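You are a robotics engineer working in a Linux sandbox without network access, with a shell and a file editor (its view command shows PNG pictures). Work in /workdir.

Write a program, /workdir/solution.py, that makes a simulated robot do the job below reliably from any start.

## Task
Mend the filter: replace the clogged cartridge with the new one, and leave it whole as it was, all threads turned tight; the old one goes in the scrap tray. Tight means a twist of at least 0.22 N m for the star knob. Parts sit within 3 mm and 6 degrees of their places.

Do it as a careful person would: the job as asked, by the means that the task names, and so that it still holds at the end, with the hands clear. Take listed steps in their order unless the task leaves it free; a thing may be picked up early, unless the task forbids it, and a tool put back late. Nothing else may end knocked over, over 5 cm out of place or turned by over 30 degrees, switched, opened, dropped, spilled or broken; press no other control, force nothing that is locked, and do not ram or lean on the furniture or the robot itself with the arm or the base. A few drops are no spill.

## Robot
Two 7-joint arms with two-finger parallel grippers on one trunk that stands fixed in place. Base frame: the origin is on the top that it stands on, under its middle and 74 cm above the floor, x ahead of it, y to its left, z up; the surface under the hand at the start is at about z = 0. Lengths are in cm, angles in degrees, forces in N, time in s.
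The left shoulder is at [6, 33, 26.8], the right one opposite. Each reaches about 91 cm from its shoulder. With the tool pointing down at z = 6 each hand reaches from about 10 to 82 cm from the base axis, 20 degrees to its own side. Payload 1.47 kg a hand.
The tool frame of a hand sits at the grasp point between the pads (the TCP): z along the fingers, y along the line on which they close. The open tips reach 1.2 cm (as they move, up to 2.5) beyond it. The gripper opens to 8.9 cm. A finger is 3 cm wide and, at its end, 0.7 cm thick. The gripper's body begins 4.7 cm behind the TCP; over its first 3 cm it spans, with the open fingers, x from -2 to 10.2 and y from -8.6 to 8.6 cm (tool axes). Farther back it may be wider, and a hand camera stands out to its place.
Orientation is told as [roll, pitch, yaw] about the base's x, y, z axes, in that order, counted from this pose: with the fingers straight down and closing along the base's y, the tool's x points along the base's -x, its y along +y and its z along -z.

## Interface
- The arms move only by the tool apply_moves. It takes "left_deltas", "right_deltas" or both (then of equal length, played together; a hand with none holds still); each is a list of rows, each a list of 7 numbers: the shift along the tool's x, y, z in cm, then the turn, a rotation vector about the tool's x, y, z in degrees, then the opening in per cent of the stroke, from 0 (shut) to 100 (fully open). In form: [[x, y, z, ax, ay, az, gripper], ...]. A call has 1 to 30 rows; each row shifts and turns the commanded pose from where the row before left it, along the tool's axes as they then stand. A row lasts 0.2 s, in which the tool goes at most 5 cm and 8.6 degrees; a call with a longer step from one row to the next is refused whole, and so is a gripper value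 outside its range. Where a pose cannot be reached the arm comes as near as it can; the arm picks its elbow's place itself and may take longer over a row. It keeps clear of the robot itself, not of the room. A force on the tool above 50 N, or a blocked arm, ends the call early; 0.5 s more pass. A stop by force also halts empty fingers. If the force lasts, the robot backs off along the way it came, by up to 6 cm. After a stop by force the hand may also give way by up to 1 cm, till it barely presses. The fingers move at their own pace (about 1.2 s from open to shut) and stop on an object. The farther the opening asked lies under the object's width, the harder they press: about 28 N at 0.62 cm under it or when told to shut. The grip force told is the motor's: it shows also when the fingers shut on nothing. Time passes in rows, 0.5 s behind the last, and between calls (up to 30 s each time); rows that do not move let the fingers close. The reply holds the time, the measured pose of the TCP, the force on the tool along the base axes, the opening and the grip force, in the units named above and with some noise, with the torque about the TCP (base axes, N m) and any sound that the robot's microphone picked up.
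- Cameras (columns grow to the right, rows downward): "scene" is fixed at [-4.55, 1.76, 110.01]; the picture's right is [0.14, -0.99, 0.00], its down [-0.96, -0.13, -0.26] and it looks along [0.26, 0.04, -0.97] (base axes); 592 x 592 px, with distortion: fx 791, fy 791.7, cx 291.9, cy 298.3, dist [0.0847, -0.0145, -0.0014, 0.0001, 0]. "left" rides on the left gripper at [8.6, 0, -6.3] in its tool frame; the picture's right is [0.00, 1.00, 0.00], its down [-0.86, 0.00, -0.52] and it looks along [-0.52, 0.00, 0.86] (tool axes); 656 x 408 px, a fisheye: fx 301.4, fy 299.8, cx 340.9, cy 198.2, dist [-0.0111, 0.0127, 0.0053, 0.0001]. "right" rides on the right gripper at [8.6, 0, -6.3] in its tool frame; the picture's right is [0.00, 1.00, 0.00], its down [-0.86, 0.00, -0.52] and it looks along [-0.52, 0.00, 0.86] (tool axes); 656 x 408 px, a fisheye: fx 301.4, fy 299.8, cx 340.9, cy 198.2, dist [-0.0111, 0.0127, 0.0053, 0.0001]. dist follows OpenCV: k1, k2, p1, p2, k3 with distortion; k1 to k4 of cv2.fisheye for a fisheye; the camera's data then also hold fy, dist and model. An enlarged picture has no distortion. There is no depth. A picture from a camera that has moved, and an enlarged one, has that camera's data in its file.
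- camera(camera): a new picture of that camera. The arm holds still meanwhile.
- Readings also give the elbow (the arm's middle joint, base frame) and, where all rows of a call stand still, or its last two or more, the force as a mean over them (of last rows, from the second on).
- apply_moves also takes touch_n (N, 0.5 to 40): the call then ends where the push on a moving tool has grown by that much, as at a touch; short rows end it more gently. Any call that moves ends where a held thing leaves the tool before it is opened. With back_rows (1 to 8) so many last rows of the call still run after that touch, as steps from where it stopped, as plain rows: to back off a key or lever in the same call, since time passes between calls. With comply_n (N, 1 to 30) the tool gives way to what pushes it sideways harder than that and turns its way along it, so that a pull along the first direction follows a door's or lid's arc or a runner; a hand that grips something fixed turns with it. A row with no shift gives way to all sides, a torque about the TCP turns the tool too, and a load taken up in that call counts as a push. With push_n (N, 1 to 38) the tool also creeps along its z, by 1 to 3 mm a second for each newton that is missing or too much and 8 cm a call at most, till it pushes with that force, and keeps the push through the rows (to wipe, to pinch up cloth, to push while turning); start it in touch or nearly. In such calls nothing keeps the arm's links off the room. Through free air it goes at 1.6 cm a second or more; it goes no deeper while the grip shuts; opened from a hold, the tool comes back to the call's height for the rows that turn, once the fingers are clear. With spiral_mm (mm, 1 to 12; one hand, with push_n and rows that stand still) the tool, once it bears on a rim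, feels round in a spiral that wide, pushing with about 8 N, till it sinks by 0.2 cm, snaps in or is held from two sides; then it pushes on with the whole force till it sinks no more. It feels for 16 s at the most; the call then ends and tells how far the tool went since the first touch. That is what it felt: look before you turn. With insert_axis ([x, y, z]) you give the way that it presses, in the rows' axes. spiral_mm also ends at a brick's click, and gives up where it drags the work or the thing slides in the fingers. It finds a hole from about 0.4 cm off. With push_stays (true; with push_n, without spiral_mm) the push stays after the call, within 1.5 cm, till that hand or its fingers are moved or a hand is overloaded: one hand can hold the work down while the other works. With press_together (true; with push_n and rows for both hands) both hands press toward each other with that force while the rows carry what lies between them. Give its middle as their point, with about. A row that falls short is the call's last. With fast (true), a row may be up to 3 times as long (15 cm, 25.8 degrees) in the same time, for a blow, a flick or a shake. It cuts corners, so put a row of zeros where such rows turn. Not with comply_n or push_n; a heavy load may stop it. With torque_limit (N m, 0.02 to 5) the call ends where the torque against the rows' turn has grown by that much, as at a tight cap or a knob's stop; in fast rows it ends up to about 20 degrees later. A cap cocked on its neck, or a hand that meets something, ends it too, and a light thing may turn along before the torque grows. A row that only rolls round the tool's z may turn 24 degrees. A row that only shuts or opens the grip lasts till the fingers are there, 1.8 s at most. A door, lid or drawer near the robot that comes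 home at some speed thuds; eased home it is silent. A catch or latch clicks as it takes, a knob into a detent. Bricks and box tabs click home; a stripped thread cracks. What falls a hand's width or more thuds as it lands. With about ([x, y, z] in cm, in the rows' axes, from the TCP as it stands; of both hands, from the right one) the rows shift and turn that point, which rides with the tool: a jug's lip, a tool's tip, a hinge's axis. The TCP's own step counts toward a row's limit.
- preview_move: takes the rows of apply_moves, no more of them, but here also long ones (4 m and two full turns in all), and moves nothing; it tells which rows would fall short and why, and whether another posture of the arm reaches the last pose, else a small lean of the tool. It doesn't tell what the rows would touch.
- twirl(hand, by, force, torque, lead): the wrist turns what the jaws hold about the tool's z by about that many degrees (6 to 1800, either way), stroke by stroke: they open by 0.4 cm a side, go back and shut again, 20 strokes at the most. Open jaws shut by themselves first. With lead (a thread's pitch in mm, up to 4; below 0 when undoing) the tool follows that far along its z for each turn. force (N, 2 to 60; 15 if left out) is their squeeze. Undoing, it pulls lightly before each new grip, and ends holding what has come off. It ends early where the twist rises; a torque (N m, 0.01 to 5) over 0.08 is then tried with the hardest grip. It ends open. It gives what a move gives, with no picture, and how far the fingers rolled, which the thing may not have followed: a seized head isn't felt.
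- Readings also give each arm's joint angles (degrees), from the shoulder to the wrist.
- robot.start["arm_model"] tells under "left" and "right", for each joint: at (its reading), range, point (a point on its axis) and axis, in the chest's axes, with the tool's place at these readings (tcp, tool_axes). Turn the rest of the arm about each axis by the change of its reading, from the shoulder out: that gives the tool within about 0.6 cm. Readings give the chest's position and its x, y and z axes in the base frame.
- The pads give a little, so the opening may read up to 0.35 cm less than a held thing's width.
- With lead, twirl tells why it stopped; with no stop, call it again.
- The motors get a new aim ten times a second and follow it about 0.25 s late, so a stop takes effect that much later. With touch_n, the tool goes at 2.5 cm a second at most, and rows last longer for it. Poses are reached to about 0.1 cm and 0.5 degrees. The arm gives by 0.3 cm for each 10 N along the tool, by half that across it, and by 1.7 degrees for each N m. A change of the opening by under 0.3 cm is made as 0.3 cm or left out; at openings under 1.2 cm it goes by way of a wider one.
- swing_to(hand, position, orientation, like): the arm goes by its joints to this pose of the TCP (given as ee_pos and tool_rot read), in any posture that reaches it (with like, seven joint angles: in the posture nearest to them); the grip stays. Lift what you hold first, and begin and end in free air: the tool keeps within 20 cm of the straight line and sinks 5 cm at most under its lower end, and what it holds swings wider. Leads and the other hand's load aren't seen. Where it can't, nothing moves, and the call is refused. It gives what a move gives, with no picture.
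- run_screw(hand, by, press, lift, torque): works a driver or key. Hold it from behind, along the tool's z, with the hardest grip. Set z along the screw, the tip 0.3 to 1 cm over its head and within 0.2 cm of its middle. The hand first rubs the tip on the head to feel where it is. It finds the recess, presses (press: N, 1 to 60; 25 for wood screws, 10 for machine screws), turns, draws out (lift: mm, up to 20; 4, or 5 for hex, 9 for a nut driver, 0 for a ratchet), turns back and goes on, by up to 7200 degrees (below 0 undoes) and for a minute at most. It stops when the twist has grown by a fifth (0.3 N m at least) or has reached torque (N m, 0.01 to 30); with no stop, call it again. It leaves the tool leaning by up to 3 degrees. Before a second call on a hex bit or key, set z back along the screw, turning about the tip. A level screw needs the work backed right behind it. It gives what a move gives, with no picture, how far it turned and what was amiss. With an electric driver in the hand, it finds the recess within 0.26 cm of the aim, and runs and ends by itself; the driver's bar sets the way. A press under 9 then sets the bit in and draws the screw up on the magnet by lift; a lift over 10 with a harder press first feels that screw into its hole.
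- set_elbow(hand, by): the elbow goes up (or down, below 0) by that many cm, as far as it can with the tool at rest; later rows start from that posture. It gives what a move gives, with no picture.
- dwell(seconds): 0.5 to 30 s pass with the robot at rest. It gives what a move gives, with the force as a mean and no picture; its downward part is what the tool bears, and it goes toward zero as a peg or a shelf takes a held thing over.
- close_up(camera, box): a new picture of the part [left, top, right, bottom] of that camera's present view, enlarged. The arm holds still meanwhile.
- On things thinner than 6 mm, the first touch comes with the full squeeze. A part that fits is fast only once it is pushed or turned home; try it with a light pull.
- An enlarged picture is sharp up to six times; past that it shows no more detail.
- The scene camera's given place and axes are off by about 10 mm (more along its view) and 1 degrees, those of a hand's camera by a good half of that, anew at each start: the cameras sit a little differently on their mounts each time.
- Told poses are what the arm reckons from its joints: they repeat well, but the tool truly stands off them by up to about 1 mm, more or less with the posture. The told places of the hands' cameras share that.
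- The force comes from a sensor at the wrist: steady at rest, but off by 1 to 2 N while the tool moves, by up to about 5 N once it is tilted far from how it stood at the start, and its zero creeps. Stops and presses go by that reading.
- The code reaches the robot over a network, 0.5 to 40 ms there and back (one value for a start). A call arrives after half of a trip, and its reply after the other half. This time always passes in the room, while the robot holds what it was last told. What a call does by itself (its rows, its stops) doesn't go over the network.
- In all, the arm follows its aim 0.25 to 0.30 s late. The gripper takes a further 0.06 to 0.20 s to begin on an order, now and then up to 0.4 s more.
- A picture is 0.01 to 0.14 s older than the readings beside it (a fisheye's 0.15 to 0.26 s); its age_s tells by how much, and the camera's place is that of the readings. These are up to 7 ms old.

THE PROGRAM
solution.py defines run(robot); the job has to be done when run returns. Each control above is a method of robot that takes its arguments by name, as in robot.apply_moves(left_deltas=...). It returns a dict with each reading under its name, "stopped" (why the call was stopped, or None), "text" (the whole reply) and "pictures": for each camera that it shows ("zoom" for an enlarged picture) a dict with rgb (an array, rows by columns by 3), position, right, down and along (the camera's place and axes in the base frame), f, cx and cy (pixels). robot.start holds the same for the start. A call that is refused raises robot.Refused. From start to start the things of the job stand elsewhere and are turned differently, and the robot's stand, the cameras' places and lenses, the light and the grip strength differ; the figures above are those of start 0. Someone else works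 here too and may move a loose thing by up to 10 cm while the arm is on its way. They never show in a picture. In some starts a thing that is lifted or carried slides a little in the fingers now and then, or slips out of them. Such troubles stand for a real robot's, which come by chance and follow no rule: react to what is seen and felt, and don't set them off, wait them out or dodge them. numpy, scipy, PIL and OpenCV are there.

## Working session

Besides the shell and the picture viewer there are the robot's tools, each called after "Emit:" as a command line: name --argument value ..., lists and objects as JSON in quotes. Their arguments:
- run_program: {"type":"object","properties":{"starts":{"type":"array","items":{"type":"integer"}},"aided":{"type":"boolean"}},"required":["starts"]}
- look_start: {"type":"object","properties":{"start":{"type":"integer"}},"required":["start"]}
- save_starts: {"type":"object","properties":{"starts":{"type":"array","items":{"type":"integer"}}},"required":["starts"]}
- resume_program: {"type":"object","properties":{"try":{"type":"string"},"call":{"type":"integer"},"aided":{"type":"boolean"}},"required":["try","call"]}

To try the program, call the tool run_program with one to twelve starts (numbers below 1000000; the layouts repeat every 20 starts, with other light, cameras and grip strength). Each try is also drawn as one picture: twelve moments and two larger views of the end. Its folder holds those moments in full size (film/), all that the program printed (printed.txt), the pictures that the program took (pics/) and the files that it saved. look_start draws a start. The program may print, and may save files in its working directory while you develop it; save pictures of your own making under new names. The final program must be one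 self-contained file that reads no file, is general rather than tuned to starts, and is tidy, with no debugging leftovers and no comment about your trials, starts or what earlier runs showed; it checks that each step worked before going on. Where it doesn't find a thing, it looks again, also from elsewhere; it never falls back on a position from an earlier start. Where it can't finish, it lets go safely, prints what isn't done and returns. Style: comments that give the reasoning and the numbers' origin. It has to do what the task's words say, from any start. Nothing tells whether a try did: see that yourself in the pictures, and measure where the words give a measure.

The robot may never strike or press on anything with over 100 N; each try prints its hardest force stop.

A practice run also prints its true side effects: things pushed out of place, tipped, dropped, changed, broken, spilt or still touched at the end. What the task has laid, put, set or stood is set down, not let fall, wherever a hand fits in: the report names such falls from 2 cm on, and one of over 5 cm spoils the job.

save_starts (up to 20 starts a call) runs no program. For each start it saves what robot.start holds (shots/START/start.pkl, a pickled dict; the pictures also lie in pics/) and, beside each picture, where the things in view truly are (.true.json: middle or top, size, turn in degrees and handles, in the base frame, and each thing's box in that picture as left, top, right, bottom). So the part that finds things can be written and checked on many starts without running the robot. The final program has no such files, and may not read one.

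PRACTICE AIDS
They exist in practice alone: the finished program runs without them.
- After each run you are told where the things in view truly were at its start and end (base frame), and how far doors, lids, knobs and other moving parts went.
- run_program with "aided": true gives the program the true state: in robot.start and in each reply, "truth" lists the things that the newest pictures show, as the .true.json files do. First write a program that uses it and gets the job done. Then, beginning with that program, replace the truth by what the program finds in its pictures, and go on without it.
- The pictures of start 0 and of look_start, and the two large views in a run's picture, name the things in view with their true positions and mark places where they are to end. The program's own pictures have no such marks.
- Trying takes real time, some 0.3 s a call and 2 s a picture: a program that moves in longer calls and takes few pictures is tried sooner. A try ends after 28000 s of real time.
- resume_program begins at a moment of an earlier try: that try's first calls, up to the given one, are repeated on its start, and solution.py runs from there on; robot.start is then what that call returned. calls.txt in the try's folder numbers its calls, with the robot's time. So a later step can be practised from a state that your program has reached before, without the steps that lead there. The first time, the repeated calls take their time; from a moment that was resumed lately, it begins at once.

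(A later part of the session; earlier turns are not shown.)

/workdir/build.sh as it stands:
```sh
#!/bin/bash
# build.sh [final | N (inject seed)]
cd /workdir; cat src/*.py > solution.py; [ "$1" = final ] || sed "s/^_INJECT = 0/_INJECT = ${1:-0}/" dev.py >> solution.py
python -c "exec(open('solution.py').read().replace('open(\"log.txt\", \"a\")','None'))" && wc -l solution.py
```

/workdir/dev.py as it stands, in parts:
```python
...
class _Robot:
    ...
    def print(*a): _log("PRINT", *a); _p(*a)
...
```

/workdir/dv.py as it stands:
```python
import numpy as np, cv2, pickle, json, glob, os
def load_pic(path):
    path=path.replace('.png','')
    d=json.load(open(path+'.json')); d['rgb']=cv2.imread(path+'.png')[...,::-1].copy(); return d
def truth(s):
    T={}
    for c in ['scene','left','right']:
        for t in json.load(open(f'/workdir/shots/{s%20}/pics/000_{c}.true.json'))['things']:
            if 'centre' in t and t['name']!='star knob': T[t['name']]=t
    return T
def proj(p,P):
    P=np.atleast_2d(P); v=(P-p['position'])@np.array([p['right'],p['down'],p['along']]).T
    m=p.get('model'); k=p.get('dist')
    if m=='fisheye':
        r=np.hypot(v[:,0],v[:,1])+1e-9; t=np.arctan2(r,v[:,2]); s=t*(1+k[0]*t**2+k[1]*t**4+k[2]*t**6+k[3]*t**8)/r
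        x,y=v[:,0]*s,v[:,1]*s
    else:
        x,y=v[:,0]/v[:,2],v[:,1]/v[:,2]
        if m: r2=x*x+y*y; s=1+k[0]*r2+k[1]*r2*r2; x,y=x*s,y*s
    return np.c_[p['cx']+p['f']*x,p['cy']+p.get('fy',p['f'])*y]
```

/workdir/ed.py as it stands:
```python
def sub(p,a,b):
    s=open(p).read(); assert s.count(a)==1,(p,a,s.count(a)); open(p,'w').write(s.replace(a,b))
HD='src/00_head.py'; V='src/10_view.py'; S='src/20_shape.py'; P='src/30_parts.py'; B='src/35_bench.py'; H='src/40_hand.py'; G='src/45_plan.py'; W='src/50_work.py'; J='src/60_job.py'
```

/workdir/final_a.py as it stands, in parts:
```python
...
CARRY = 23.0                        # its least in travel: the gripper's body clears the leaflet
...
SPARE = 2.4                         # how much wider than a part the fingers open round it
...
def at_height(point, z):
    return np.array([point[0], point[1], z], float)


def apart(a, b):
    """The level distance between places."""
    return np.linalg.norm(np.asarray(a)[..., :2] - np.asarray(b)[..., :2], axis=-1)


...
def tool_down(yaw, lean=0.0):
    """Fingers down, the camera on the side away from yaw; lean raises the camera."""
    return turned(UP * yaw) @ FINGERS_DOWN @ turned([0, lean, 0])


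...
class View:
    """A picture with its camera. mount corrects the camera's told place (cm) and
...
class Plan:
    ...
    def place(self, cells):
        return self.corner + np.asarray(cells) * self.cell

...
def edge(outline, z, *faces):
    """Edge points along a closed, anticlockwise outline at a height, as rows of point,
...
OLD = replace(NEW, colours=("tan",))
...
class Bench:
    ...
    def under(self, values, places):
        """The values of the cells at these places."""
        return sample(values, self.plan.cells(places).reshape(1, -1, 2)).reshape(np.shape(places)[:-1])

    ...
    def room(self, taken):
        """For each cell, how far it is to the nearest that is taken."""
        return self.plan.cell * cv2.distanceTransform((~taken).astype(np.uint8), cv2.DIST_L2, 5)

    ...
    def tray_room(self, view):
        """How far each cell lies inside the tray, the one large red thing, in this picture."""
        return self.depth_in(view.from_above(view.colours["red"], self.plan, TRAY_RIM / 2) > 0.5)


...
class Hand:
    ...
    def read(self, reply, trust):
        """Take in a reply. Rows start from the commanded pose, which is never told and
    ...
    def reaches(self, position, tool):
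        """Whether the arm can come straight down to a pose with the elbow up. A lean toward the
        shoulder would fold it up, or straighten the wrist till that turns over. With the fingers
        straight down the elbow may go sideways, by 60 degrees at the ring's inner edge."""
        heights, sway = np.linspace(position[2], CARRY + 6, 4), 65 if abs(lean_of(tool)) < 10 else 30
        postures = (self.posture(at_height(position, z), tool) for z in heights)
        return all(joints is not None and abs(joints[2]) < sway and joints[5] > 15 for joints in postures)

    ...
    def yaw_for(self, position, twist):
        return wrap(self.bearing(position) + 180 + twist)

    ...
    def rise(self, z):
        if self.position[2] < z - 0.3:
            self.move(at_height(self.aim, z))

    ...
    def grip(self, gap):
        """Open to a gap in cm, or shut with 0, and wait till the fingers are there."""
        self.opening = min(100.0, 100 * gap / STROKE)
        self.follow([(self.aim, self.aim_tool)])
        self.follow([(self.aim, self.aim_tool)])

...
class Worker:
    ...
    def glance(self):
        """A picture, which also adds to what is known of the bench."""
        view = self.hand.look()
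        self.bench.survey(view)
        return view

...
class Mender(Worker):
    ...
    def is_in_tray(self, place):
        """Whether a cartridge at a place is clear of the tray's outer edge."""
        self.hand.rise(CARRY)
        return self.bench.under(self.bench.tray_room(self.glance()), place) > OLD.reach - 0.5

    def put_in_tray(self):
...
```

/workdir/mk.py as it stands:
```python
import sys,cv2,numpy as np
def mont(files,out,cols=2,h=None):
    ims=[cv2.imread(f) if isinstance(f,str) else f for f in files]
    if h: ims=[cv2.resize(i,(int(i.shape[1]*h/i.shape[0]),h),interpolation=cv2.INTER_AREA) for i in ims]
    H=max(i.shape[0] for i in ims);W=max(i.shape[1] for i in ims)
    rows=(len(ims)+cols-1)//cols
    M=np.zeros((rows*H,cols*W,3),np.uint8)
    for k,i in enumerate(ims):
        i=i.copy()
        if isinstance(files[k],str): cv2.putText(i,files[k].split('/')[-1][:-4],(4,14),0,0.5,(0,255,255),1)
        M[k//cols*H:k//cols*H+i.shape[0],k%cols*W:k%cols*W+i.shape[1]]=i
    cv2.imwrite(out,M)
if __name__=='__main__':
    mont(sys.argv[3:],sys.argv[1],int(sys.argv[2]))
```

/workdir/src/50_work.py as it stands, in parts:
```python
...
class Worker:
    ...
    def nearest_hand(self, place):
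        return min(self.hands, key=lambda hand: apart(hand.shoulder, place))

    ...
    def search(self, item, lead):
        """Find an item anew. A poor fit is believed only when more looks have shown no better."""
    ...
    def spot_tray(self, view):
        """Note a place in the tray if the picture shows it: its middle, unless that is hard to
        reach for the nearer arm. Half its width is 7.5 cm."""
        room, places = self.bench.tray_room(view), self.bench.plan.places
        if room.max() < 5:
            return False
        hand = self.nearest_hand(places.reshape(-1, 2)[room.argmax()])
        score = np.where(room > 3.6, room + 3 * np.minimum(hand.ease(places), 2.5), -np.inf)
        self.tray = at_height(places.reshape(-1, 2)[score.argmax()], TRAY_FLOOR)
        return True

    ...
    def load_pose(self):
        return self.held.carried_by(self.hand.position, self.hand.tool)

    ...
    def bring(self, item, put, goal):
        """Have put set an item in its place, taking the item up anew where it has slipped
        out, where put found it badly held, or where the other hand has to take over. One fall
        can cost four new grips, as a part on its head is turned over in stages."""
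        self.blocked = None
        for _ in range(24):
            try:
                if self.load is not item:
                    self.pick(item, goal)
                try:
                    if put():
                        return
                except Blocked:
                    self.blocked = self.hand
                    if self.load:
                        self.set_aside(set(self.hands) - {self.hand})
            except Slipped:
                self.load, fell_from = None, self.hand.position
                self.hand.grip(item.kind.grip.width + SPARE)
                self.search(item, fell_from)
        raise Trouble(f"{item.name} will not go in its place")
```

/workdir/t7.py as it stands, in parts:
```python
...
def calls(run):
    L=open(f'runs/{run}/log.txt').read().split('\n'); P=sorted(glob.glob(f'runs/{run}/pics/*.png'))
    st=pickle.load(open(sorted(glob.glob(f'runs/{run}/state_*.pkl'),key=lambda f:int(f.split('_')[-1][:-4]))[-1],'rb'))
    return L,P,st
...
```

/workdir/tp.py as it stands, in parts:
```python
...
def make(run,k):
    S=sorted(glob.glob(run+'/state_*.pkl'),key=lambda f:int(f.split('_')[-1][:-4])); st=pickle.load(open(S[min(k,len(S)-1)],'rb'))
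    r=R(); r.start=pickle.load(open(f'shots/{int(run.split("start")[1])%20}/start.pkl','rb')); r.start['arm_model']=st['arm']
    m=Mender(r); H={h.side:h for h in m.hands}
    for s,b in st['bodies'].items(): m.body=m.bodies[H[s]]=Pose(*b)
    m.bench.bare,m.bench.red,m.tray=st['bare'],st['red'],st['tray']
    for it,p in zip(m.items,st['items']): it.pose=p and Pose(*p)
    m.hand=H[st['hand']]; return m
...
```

Emit:
run_program --starts '[184,185,186,187,188,189,190,191,192,193,194,195]'

```text
start 184: the program ran to its end; ended at 1436 s after 473 calls; force stops 0; side effects: none; picture: runs/053_start184/film.png
truly, at the start (base frame, cm): cartridge middle [37.0, 27.9, 3.2], turned -174.0 degrees; filter cover middle [29.0, 12.0, 7.7], turned -90.0 degrees; star knob middle [29.0, 18.2, 12.0], turned -90.0 degrees; star knob middle [29.0, 5.8, 12.0], turned -90.0 degrees; clogged cartridge middle [29.0, 12.0, 6.2], turned -90.0 degrees; scrap tray top [20.6, -15.0, 0.4], turned -84.0 degrees; leaflet middle [58.3, 17.3, 13.3], turned -107.0 degrees
truly, at the end (base frame, cm): cartridge middle [29.0, 12.0, 6.2], turned 97.0 degrees; filter cover middle [29.0, 11.9, 7.7], turned -90.0 degrees; star knob middle [29.0, 18.2, 12.0], turned 42.0 degrees; star knob middle [29.0, 5.8, 12.0], turned 78.0 degrees; clogged cartridge middle [20.2, -14.1, 3.6], turned -128.0 degrees; scrap tray top [20.6, -15.0, 0.4], turned -84.0 degrees; white strainer block middle [25.5, -80.5, 0.7], turned -90.0 degrees

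start 185: the program ran to its end; ended at 1495 s after 479 calls; force stops 0; side effects: none; picture: runs/053_start185/film.png
truly, at the start (base frame, cm): cartridge middle [17.3, 10.7, 3.2], turned 129.0 degrees; filter cover middle [29.0, 2.0, 7.7], turned -90.0 degrees; star knob middle [29.0, 8.2, 12.0], turned -90.0 degrees; star knob middle [29.0, -4.2, 12.0], turned -90.0 degrees; clogged cartridge middle [29.0, 2.0, 6.2], turned -90.0 degrees; scrap tray top [22.2, -25.7, 0.4], turned -67.0 degrees; leaflet middle [54.1, 2.2, 13.3], turned -105.0 degrees; scrap tray middle [22.2, -25.7, 1.5], turned -67.0 degrees
truly, at the end (base frame, cm): cartridge middle [29.0, 2.0, 6.2], turned 140.0 degrees; filter cover middle [29.0, 1.9, 7.6], turned -90.0 degrees; star knob middle [29.0, 8.2, 12.0], turned 43.0 degrees; clogged cartridge middle [27.0, -28.8, 3.6], turned -132.0 degrees; scrap tray top [22.2, -25.7, 0.4], turned -67.0 degrees

start 186: the program ran to its end; ended at 1535 s after 528 calls; force stops 0; side effects: none; picture: runs/053_start186/film.png
truly, at the start (base frame, cm): cartridge middle [23.3, 28.2, 3.2], turned -108.0 degrees; filter cover middle [29.0, 12.0, 7.7], turned -90.0 degrees; star knob middle [29.0, 18.2, 12.0], turned -90.0 degrees; star knob middle [29.0, 5.8, 12.0], turned -90.0 degrees; clogged cartridge middle [29.0, 12.0, 6.2], turned -90.0 degrees; scrap tray top [17.3, -15.0, 0.4], turned -74.0 degrees; leaflet middle [56.2, 1.3, 13.3], turned -98.0 degrees
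truly, at the end (base frame, cm): cartridge middle [29.0, 12.0, 6.2], turned 176.0 degrees; filter cover middle [29.0, 12.0, 7.7], turned -90.0 degrees; star knob middle [29.0, 18.2, 12.0], turned 64.0 degrees; star knob middle [29.0, 5.8, 12.0], turned 43.0 degrees; clogged cartridge middle [17.2, -13.9, 3.6], turned -91.0 degrees; scrap tray top [17.3, -15.0, 0.4], turned -74.0 degrees; white strainer block middle [25.5, -80.5, 0.7], turned -90.0 degrees

start 187: the program ran to its end; ended at 1697 s after 610 calls; force stops 0; side effects: none; picture: runs/053_start187/film.png
truly, at the start (base frame, cm): cartridge middle [24.0, 44.7, 3.2], turned -17.0 degrees; filter cover middle [29.0, 12.0, 7.7], turned -90.0 degrees; star knob middle [29.0, 18.2, 12.0], turned -90.0 degrees; star knob middle [29.0, 5.8, 12.0], turned -90.0 degrees; clogged cartridge middle [29.0, 12.0, 6.2], turned -90.0 degrees; scrap tray top [30.3, -7.6, 0.4], turned -87.0 degrees; scrap tray middle [30.3, -7.6, 1.5], turned -87.0 degrees; leaflet middle [61.5, 21.0, 13.3], turned -85.0 degrees
truly, at the end (base frame, cm): cartridge middle [29.0, 12.0, 6.2], turned -147.0 degrees; filter cover middle [29.0, 12.0, 7.7], turned -90.0 degrees; star knob middle [29.0, 18.2, 12.0], turned 129.0 degrees; star knob middle [29.0, 5.8, 12.0], turned -124.0 degrees; clogged cartridge middle [29.8, -9.1, 3.6], turned -111.0 degrees; scrap tray top [30.3, -7.6, 0.4], turned -87.0 degrees; white strainer block middle [25.5, -80.5, 0.7], turned -90.0 degrees

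start 188: the program ran to its end; ended at 1916 s after 770 calls; force stops 0; side effects: none; picture: runs/053_start188/film.png
truly, at the start (base frame, cm): cartridge middle [29.8, 33.4, 3.2], turned -90.0 degrees; filter cover middle [24.0, 7.0, 7.7], turned -90.0 degrees; star knob middle [24.0, 13.2, 12.0], turned -90.0 degrees; star knob middle [24.0, 0.8, 12.0], turned -90.0 degrees; clogged cartridge middle [24.0, 7.0, 6.2], turned -90.0 degrees; scrap tray top [24.7, -20.9, 0.4], turned -121.0 degrees; leaflet middle [59.4, -3.3, 13.3], turned -91.0 degrees; scrap tray middle [24.7, -20.9, 1.5], turned -121.0 degrees
truly, at the end (base frame, cm): cartridge middle [24.0, 7.0, 6.2], turned 78.0 degrees; filter cover middle [24.0, 6.9, 7.7], turned -90.0 degrees; star knob middle [24.0, 13.2, 12.0], turned 56.0 degrees; star knob middle [24.0, 0.8, 12.0], turned -53.0 degrees; clogged cartridge middle [25.1, -20.1, 3.6], turned -119.0 degrees; scrap tray top [24.7, -20.9, 0.4], turned -121.0 degrees; white strainer block middle [20.5, -85.5, 0.7], turned -90.0 degrees

start 189: the program ran to its end; ended at 1494 s after 495 calls; force stops 0; side effects: none; picture: runs/053_start189/film.png
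truly, at the start (base frame, cm): cartridge middle [32.4, 34.8, 3.2], turned -7.0 degrees; filter cover middle [29.0, 7.0, 7.7], turned -90.0 degrees; star knob middle [29.0, 13.2, 12.0], turned -90.0 degrees; star knob middle [29.0, 0.8, 12.0], turned -90.0 degrees; clogged cartridge middle [29.0, 7.0, 6.2], turned -90.0 degrees; scrap tray top [24.5, -20.5, 0.4], turned -121.0 degrees; leaflet middle [57.8, 4.5, 13.3], turned -95.0 degrees; scrap tray middle [24.5, -20.5, 1.5], turned -121.0 degrees
truly, at the end (base frame, cm): cartridge middle [29.0, 7.0, 6.2], turned -101.0 degrees; filter cover middle [29.0, 7.0, 7.7], turned -90.0 degrees; star knob middle [29.0, 13.2, 12.0], turned 53.0 degrees; star knob middle [29.0, 0.8, 12.0], turned 63.0 degrees; clogged cartridge middle [24.0, -19.9, 3.6], turned -116.0 degrees; scrap tray top [24.5, -20.5, 0.4], turned -121.0 degrees; white strainer block middle [25.5, -85.5, 0.7], turned -90.0 degrees

start 190: the program ran to its end; ended at 1522 s after 503 calls; force stops 0; side effects: none; picture: runs/053_start190/film.png
truly, at the start (base frame, cm): cartridge middle [35.8, 15.0, 3.2], turned 106.0 degrees; filter cover middle [29.0, 2.0, 7.7], turned -90.0 degrees; star knob middle [29.0, 8.2, 12.0], turned -90.0 degrees; star knob middle [29.0, -4.2, 12.0], turned -90.0 degrees; clogged cartridge middle [29.0, 2.0, 6.2], turned -90.0 degrees; scrap tray top [31.7, -26.2, 0.4], turned -110.0 degrees; leaflet middle [59.1, -1.4, 13.3], turned -97.0 degrees; scrap tray middle [31.7, -26.2, 1.5], turned -110.0 degrees
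truly, at the end (base frame, cm): cartridge middle [29.0, 2.0, 6.2], turned 35.0 degrees; filter cover middle [29.0, 2.0, 7.7], turned -90.0 degrees; star knob middle [29.0, 8.2, 12.0], turned 46.0 degrees; star knob middle [29.0, -4.2, 12.0], turned -123.0 degrees; clogged cartridge middle [32.1, -25.1, 3.6], turned -134.0 degrees; scrap tray top [31.7, -26.2, 0.4], turned -110.0 degrees

start 191: the program ran to its end; ended at 1606 s after 548 calls; force stops 0; side effects: none; picture: runs/053_start191/film.png
truly, at the start (base frame, cm): cartridge middle [18.9, 21.5, 3.2], turned 49.0 degrees; filter cover middle [29.0, 7.0, 7.7], turned -90.0 degrees; star knob middle [29.0, 13.2, 12.0], turned -90.0 degrees; star knob middle [29.0, 0.8, 12.0], turned -90.0 degrees; clogged cartridge middle [29.0, 7.0, 6.2], turned -90.0 degrees; scrap tray top [29.3, -17.8, 0.4], turned -96.0 degrees; leaflet middle [49.5, 19.7, 13.3], turned -99.0 degrees; scrap tray middle [29.3, -17.8, 1.5], turned -96.0 degrees
truly, at the end (base frame, cm): cartridge middle [29.0, 7.0, 6.2], turned 28.0 degrees; filter cover middle [29.0, 7.0, 7.7], turned -90.0 degrees; star knob middle [29.0, 13.2, 12.0], turned 36.0 degrees; star knob middle [29.0, 0.8, 12.0], turned 10.0 degrees; clogged cartridge middle [30.0, -17.0, 3.6], turned -116.0 degrees; scrap tray top [29.3, -17.8, 0.4], turned -96.0 degrees; white strainer block middle [25.5, -85.5, 0.7], turned -90.0 degrees

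start 192: the program ran to its end; ended at 1485 s after 493 calls; force stops 0; side effects: none; picture: runs/053_start192/film.png
truly, at the start (base frame, cm): cartridge middle [24.9, 25.0, 3.2], turned -70.0 degrees; filter cover middle [29.0, 2.0, 7.7], turned -90.0 degrees; star knob middle [29.0, 8.2, 12.0], turned -90.0 degrees; star knob middle [29.0, -4.2, 12.0], turned -90.0 degrees; clogged cartridge middle [29.0, 2.0, 6.2], turned -90.0 degrees; scrap tray top [28.2, -21.2, 0.4], turned -63.0 degrees; leaflet middle [56.6, 0.9, 13.3], turned -75.0 degrees; scrap tray middle [28.2, -21.2, 1.5], turned -63.0 degrees
truly, at the end (base frame, cm): cartridge middle [29.0, 2.0, 6.2], turned -140.0 degrees; filter cover middle [29.0, 2.0, 7.7], turned -90.0 degrees; star knob middle [29.0, 8.2, 12.0], turned 36.0 degrees; star knob middle [29.0, -4.2, 12.0], turned -103.0 degrees; clogged cartridge middle [28.1, -22.0, 3.6], turned -126.0 degrees; scrap tray top [28.2, -21.2, 0.4], turned -63.0 degrees

start 193: the program ran to its end; ended at 1602 s after 527 calls; force stops 0; side effects: none; picture: runs/053_start193/film.png
truly, at the start (base frame, cm): cartridge middle [33.2, 26.9, 3.2], turned 146.0 degrees; filter cover middle [29.0, 12.0, 7.7], turned -90.0 degrees; star knob middle [29.0, 18.2, 12.0], turned -90.0 degrees; star knob middle [29.0, 5.8, 12.0], turned -90.0 degrees; clogged cartridge middle [29.0, 12.0, 6.2], turned -90.0 degrees; scrap tray top [19.7, -14.3, 0.4], turned -96.0 degrees; leaflet middle [53.5, 4.2, 13.3], turned -94.0 degrees
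truly, at the end (base frame, cm): cartridge middle [29.0, 12.0, 6.2], turned 57.0 degrees; filter cover middle [29.0, 12.0, 7.6], turned -90.0 degrees; star knob middle [29.0, 18.2, 12.0], turned 47.0 degrees; star knob middle [29.0, 5.8, 12.0], turned 73.0 degrees; clogged cartridge middle [19.9, -14.0, 3.6], turned -97.0 degrees; scrap tray top [19.7, -14.3, 0.4], turned -96.0 degrees; white strainer block middle [25.5, -80.5, 0.7], turned -90.0 degrees

start 194: the program ran to its end; ended at 1785 s after 639 calls; force stops 0; side effects: none; picture: runs/053_start194/film.png
truly, at the start (base frame, cm): cartridge middle [22.5, 25.5, 3.2], turned 36.0 degrees; filter cover middle [29.0, 2.0, 7.7], turned -90.0 degrees; star knob middle [29.0, 8.2, 12.0], turned -90.0 degrees; star knob middle [29.0, -4.2, 12.0], turned -90.0 degrees; clogged cartridge middle [29.0, 2.0, 6.2], turned -90.0 degrees; scrap tray top [26.6, -24.1, 0.4], turned -85.0 degrees; leaflet middle [50.3, -1.3, 13.3], turned -86.0 degrees; scrap tray middle [26.6, -24.1, 1.5], turned -85.0 degrees
truly, at the end (base frame, cm): cartridge middle [29.0, 2.0, 6.2], turned -30.0 degrees; filter cover middle [29.0, 2.0, 7.7], turned -90.0 degrees; star knob middle [29.0, 8.2, 12.0], turned -90.0 degrees; star knob middle [29.0, -4.2, 12.0], turned -146.0 degrees; clogged cartridge middle [27.0, -24.8, 3.6], turned -131.0 degrees; scrap tray top [26.6, -24.1, 0.4], turned -85.0 degrees

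start 195: the program ran to its end; ended at 1502 s after 495 calls; force stops 0; side effects: none; picture: runs/053_start195/film.png
truly, at the start (base frame, cm): cartridge middle [17.6, 15.5, 3.2], turned 103.0 degrees; filter cover middle [29.0, 7.0, 7.7], turned -90.0 degrees; star knob middle [29.0, 13.2, 12.0], turned -90.0 degrees; star knob middle [29.0, 0.8, 12.0], turned -90.0 degrees; clogged cartridge middle [29.0, 7.0, 6.2], turned -90.0 degrees; scrap tray top [25.0, -12.7, 0.4], turned -91.0 degrees; leaflet middle [57.5, -2.6, 13.3], turned -98.0 degrees; scrap tray middle [25.0, -12.7, 1.5], turned -91.0 degrees
truly, at the end (base frame, cm): cartridge middle [29.0, 7.0, 6.2], turned 73.0 degrees; filter cover middle [29.0, 6.9, 7.6], turned -90.0 degrees; star knob middle [29.0, 13.2, 12.0], turned 47.0 degrees; star knob middle [29.0, 0.8, 12.0], turned 42.0 degrees; clogged cartridge middle [25.0, -14.1, 3.6], turned -118.0 degrees; scrap tray top [25.0, -12.7, 0.4], turned -91.0 degrees; white strainer block middle [25.5, -85.5, 0.7], turned -90.0 degrees
```

```bash
cd /workdir; ls runs/053_start185; tail -22 runs/053_start185/calls.txt | cut -c1-220; for d in runs/053_start*; do echo $d $(wc -c < $d/printed.txt) drops=$(grep -c "left the tool" $d/calls.txt) tight=$(grep twirl $d/calls.txt | tail -2 | grep -c "torque asked"); done
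```

```text
calls.txt
film
film.png
pics
printed.txt
solution.py
458 1455.1 s twirl
459 1456.5 s apply_moves
460 1457.5 s dwell
461 1457.5 s close_up
462 1458.7 s apply_moves
463 1461.9 s apply_moves
464 1462.7 s apply_moves
465 1463.5 s apply_moves
466 1464.8 s apply_moves
467 1465.8 s apply_moves
468 1466.8 s apply_moves
469 1467.8 s apply_moves
470 1468.8 s dwell
471 1468.8 s close_up
472 1472.7 s apply_moves
473 1473.7 s apply_moves
474 1486.8 s twirl
475 1488.2 s apply_moves
476 1489.2 s dwell
477 1489.2 s close_up
478 1491.5 s apply_moves
479 1494.6 s swing_to
runs/053_start184 0 drops=0 tight=0
runs/053_start185 0 drops=0 tight=0
runs/053_start186 0 drops=0 tight=0
runs/053_start187 0 drops=0 tight=0
runs/053_start188 0 drops=0 tight=0
runs/053_start189 0 drops=0 tight=0
runs/053_start190 0 drops=0 tight=0
runs/053_start191 0 drops=0 tight=0
runs/053_start192 0 drops=0 tight=0
runs/053_start193 0 drops=0 tight=0
runs/053_start194 0 drops=0 tight=0
runs/053_start195 0 drops=0 tight=0
```

View /workdir/runs/053_start185/film.png

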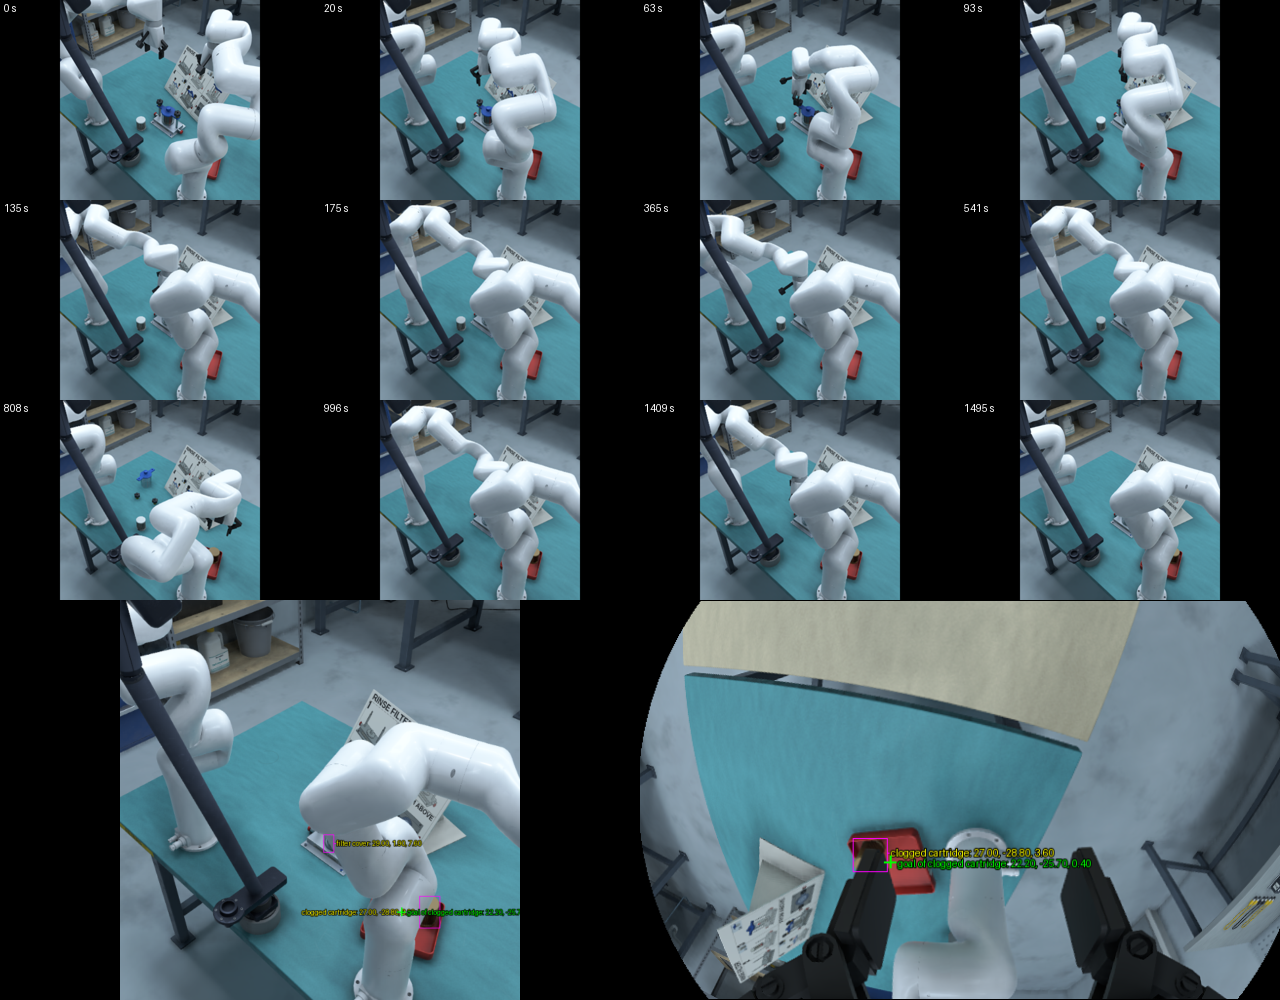

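```bash
cd /workdir && cat > lastz.py <<'EOF'
import sys,glob,os,cv2,numpy as np
from mk import mont
L=[]
for d in sorted(glob.glob(f'runs/{sys.argv[1]}_start*')):
    P=sorted(glob.glob(d+'/pics/*zoom*.png'),key=lambda p:int(os.path.basename(p).split('_')[0]))
    for p in (P[-3],P[-1]):
        im=(255*(cv2.imread(p)/255.)**0.7).astype(np.uint8); im=cv2.resize(im,(400,400)); cv2.putText(im,d[-3:],(6,34),0,1.2,(0,255,255),3); L.append(im)
    W=[p for p in glob.glob(d+'/pics/*.png') if 'zoom' not in p]
    print(d,len(P),len(W),sum(1 for l in open(d+'/calls.txt') if 'twirl' in l))
mont(L,'v/a.png',6,200)
EOF
python lastz.py 053
```

```text
runs/053_start184 66 19 15
runs/053_start185 67 20 15
runs/053_start186 73 20 15
runs/053_start187 82 23 15
runs/053_start188 104 27 15
runs/053_start189 69 20 15
runs/053_start190 66 19 16
runs/053_start191 78 21 15
runs/053_start192 66 19 15
runs/053_start193 72 20 15
runs/053_start194 88 23 15
runs/053_start195 70 20 16
```

View /workdir/v/a.png

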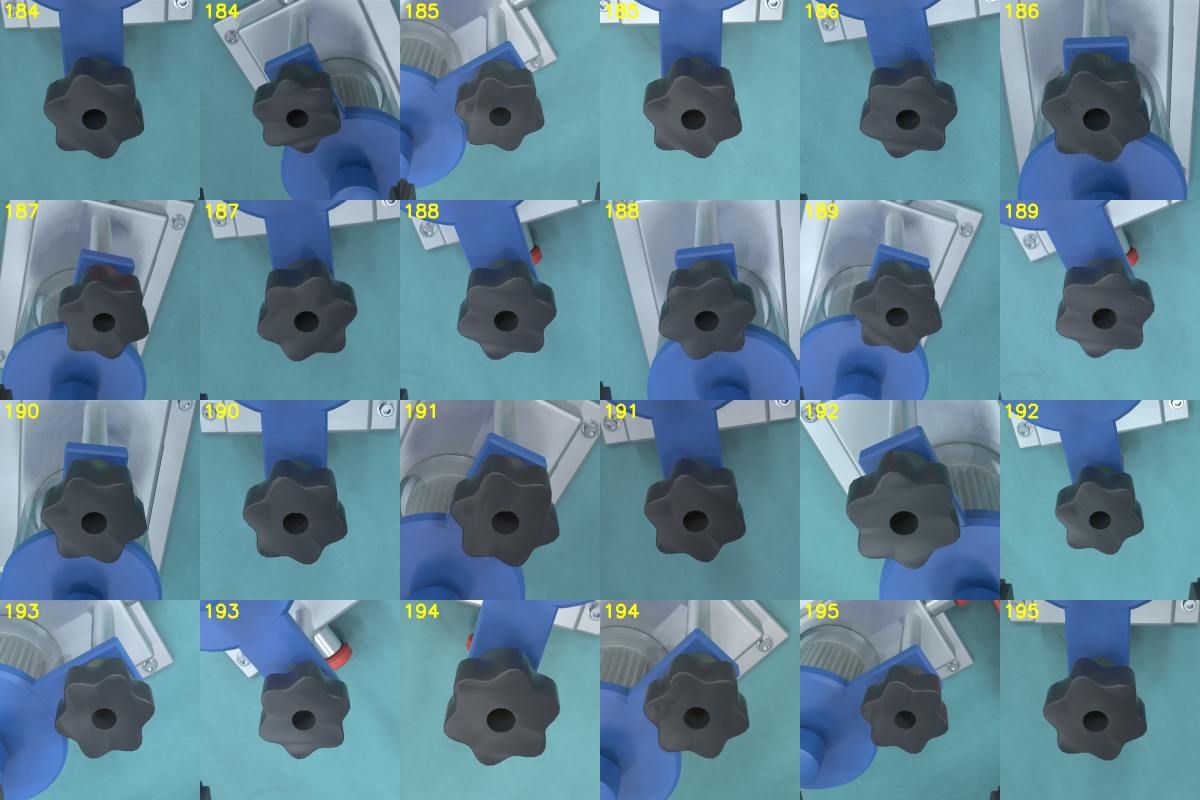

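```bash
cd /workdir && python - <<'EOF'
from ed import *
sub(W, '''        hand = self.nearest_hand(places.reshape(-1, 2)[room.argmax()])
        score = np.where(room > 3.6, room + 3 * np.minimum(hand.ease(places), 2.5), -np.inf)
''','''        middle = places[room > room.max() - 1].mean(0)
        ease = np.minimum(self.nearest_hand(middle).ease(places), 2)
        score = np.where(room > 3.6, 3 * ease - apart(places, middle), -np.inf)
''')
sub(W, '''                self.load, fell_from = None, self.hand.position
                self.hand.grip(item.kind.grip.width + SPARE)
                self.search(item, fell_from)
''','''                item.pose, self.load = self.load_pose(), None
                self.hand.grip(item.kind.grip.width + SPARE)
                self.search(item, self.hand.position)
''')
EOF
cat > tt.py <<'EOF'
src=open('tp.py').read().split('for n in range(int(sys.argv[2]))')[0]; exec(src)
import json,re,os
from dv import *
for run in sorted(glob.glob('runs/05[012]_start*')):
    m=make(run,4); N=int(run.split('start')[1])%20
    T=[t for f in glob.glob(f'shots/{N}/pics/*.true.json') for t in json.load(open(f))['things'] if t['name']=='scrap tray']
    c=np.array(T[0].get('middle',T[0].get('top')) or [v for k,v in T[0].items() if 'mid' in k or 'top' in k][0])
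    st=pickle.load(open(sorted(glob.glob(run+'/state_*.pkl'))[-1],'rb'))
    P=sorted(glob.glob(f'{run}/pics/*.png'),key=lambda p:(int(os.path.basename(p).split('_')[0]),p))
    out=''
    for l in open(run+'/log.txt'):
        g=re.search(r'p(\d+) +spot_tray\(.\) -> True',l)
        if g:
            p=P[int(g[1])]; side=p.split('_')[-1][:-4]
            if side in st['mount'] and m.spot_tray(View(load_pic(p),st['mount'][side])):
                h=m.nearest_hand(m.tray); ok=h.reaches(at_height(m.tray,5.9),tool_down(h.yaw_for(m.tray,0)))
                out+=f'  {apart(m.tray,c):.1f}/r{apart(m.tray,h.shoulder):.1f}'+('' if ok else 'X')
    print(run[5:],N,out)
EOF
python tt.py 1 1
```

```text
050_start145 5   2.9/r20.6  2.9/r20.6  2.9/r20.6  2.9/r20.6  2.9/r20.6  4.4/r20.6  3.2/r20.6  2.9/r20.6
050_start150 10   0.4/r26.9  0.9/r26.7  0.9/r26.7  0.9/r26.7  0.9/r26.7  0.9/r26.7  0.4/r26.9  0.4/r26.9
050_start151 11   0.7/r28.3  0.4/r27.5  0.4/r27.5  0.4/r27.5  1.2/r26.9  0.7/r28.3  0.9/r28.0
050_start152 12   0.8/r24.6  0.8/r24.6  0.8/r24.6  0.8/r24.6  0.8/r24.6  0.8/r24.6  0.8/r24.6
050_start153 13   0.8/r22.8  1.0/r22.2  1.0/r22.2  1.0/r22.2  1.0/r22.2  0.4/r23.6
050_start154 14   0.6/r21.9  1.1/r21.6  1.1/r21.6  1.1/r21.6  1.1/r21.6  1.1/r21.6  0.6/r21.9  0.6/r21.9
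050_start155 15   0.3/r27.6  0.3/r27.6  1.0/r26.9  1.0/r26.9  0.3/r27.6  1.0/r28.3  1.3/r26.9
050_start156 16   0.3/r21.8  0.3/r21.8  0.9/r21.6  0.9/r21.6  0.3/r21.8  0.3/r21.8  0.3/r21.8
050_start157 17   1.0/r24.0  2.7/r21.0  1.0/r24.0  1.0/r23.0  0.5/r24.1  0.5/r24.1  0.5/r24.1
050_start158 18   2.3/r21.0  2.3/r21.0  2.3/r21.0  2.5/r21.0  2.3/r21.0  2.3/r21.0  2.5/r21.0  2.3/r21.0
050_start159 19   0.2/r25.5  1.2/r25.1  1.2/r25.1  0.2/r25.5  0.2/r25.5  1.2/r25.1  0.2/r25.5
050_start160 0   1.3/r23.4  0.6/r24.2  0.6/r24.2  0.6/r24.2  0.6/r24.2  0.6/r24.2
051_start161 1   3.4/r66.0  3.4/r66.0  3.4/r66.0  3.4/r66.0  4.7/r65.8  3.4/r66.0  3.4/r66.0
051_start162 2   1.1/r27.2  0.9/r28.2  0.9/r28.2  0.9/r28.2  1.9/r26.2  1.1/r27.2
051_start163 3   0.3/r20.5  0.3/r20.5  0.3/r20.5  0.3/r20.5  0.3/r20.5  2.1/r21.9  1.3/r21.3
051_start164 4   1.1/r22.7  0.6/r22.8  1.1/r22.7  0.4/r23.5  0.6/r22.8  0.4/r23.5
051_start165 5   2.9/r20.6  2.9/r20.6  2.9/r20.6  2.9/r20.6  2.9/r20.6  4.0/r20.9  3.2/r20.6  2.9/r20.6
051_start166 6   2.6/r20.6  0.4/r21.1  0.4/r21.1  0.4/r21.1  0.4/r21.1  1.1/r22.0
051_start167 7   0.5/r34.7  0.5/r34.7  0.5/r34.7  0.5/r34.7  0.5/r34.7  0.5/r34.7  1.6/r34.7
051_start168 8   1.1/r21.9  0.3/r22.5  0.3/r22.5  1.1/r21.9  0.3/r22.5  0.3/r22.5  0.3/r22.5
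051_start169 9   0.7/r22.5  0.7/r22.5  0.7/r22.5  0.7/r21.6  0.7/r21.6  1.6/r23.3  0.7/r22.2
051_start170 10   0.9/r26.7  0.9/r26.7  0.9/r26.7  0.9/r26.7  0.9/r26.7  0.9/r26.7  0.4/r26.9
051_start171 11   0.7/r28.3  0.4/r27.5  0.4/r27.5  0.4/r27.5  0.4/r27.5  1.2/r26.9  0.4/r27.5
051_start172 12   0.8/r24.6  0.8/r24.6  0.8/r24.6  0.8/r24.6  0.8/r24.6  0.8/r24.6  0.3/r25.0
052_start162 2   0.7/r27.3  0.9/r28.2  0.9/r28.2  0.9/r28.2  1.9/r26.2  0.9/r28.2  0.7/r27.3
052_start173 13   0.8/r22.8  1.0/r22.2  1.0/r22.2  1.0/r22.2  1.0/r22.2  0.8/r23.0
052_start174 14   1.1/r21.6  1.1/r21.6  1.1/r21.6  1.0/r22.5  0.6/r21.9  1.1/r21.6  0.6/r21.9
052_start175 15   0.3/r27.6  1.0/r26.9  1.0/r26.9  1.0/r26.9  0.3/r27.6  1.0/r28.3  1.0/r26.9
052_start176 16   0.9/r21.6  0.9/r21.6  0.9/r21.6  0.9/r21.6  0.9/r21.6  1.1/r20.6  0.7/r20.9
052_start177 17   0.5/r24.1  0.5/r24.1  1.0/r24.0  1.0/r24.0  2.7/r21.0  0.5/r24.1  0.5/r24.1
052_start178 18   2.3/r21.0  2.5/r21.0  2.5/r21.0  2.5/r21.0  2.3/r21.0  2.3/r21.0  2.3/r21.0
052_start179 19   0.2/r25.5  0.2/r25.5  0.2/r25.5  0.2/r25.5  0.2/r25.5  1.0/r24.6  0.2/r25.5
052_start180 0   1.2/r24.1  0.6/r24.2  1.3/r23.4  1.3/r23.4  1.3/r23.4  0.6/r24.2  0.6/r24.2
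052_start181 1   3.4/r66.0  3.4/r66.0  3.4/r66.0  3.4/r66.0  4.7/r65.8  3.4/r66.0  3.4/r66.0
052_start182 2   1.1/r27.2  1.1/r27.2  0.9/r28.2  1.1/r27.2  1.1/r27.2  1.1/r27.2  0.7/r27.3
052_start183 3   0.3/r20.5  0.3/r20.5  0.3/r20.5  0.3/r20.5  1.3/r20.5  2.2/r21.3  0.3/r20.5
```

```bash
cd /workdir && python - <<'EOF'
from ed import *
sub(J, '''        """Whether a cartridge at a place is clear of the tray's outer edge."""
        self.hand.rise(CARRY)
        return self.bench.under(self.bench.tray_room(self.glance()), place) > OLD.reach - 0.5
''','''        """Whether a cartridge with its middle at a place is low down, and clear of the tray's
        outer edge."""
        self.hand.rise(CARRY)
        room = self.bench.under(self.bench.tray_room(self.glance()), place)
        return place[2] < OLD.height and room > OLD.reach - 0.5
''')
EOF
./build.sh final; cp solution.py final_b.py; diff final_a.py final_b.py
```

```text
1856 solution.py
1219,1220c1219,1221
<         hand = self.nearest_hand(places.reshape(-1, 2)[room.argmax()])
<         score = np.where(room > 3.6, room + 3 * np.minimum(hand.ease(places), 2.5), -np.inf)
---
>         middle = places[room > room.max() - 1].mean(0)
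>         ease = np.minimum(self.nearest_hand(middle).ease(places), 2)
>         score = np.where(room > 3.6, 3 * ease - apart(places, middle), -np.inf)
1543c1544
<                 self.load, fell_from = None, self.hand.position
---
>                 item.pose, self.load = self.load_pose(), None
1545c1546
<                 self.search(item, fell_from)
---
>                 self.search(item, self.hand.position)
1708c1709,1710
<         """Whether a cartridge at a place is clear of the tray's outer edge."""
---
>         """Whether a cartridge with its middle at a place is low down, and clear of the tray's
>         outer edge."""
1710c1712,1713
<         return self.bench.under(self.bench.tray_room(self.glance()), place) > OLD.reach - 0.5
---
>         room = self.bench.under(self.bench.tray_room(self.glance()), place)
>         return place[2] < OLD.height and room > OLD.reach - 0.5
```

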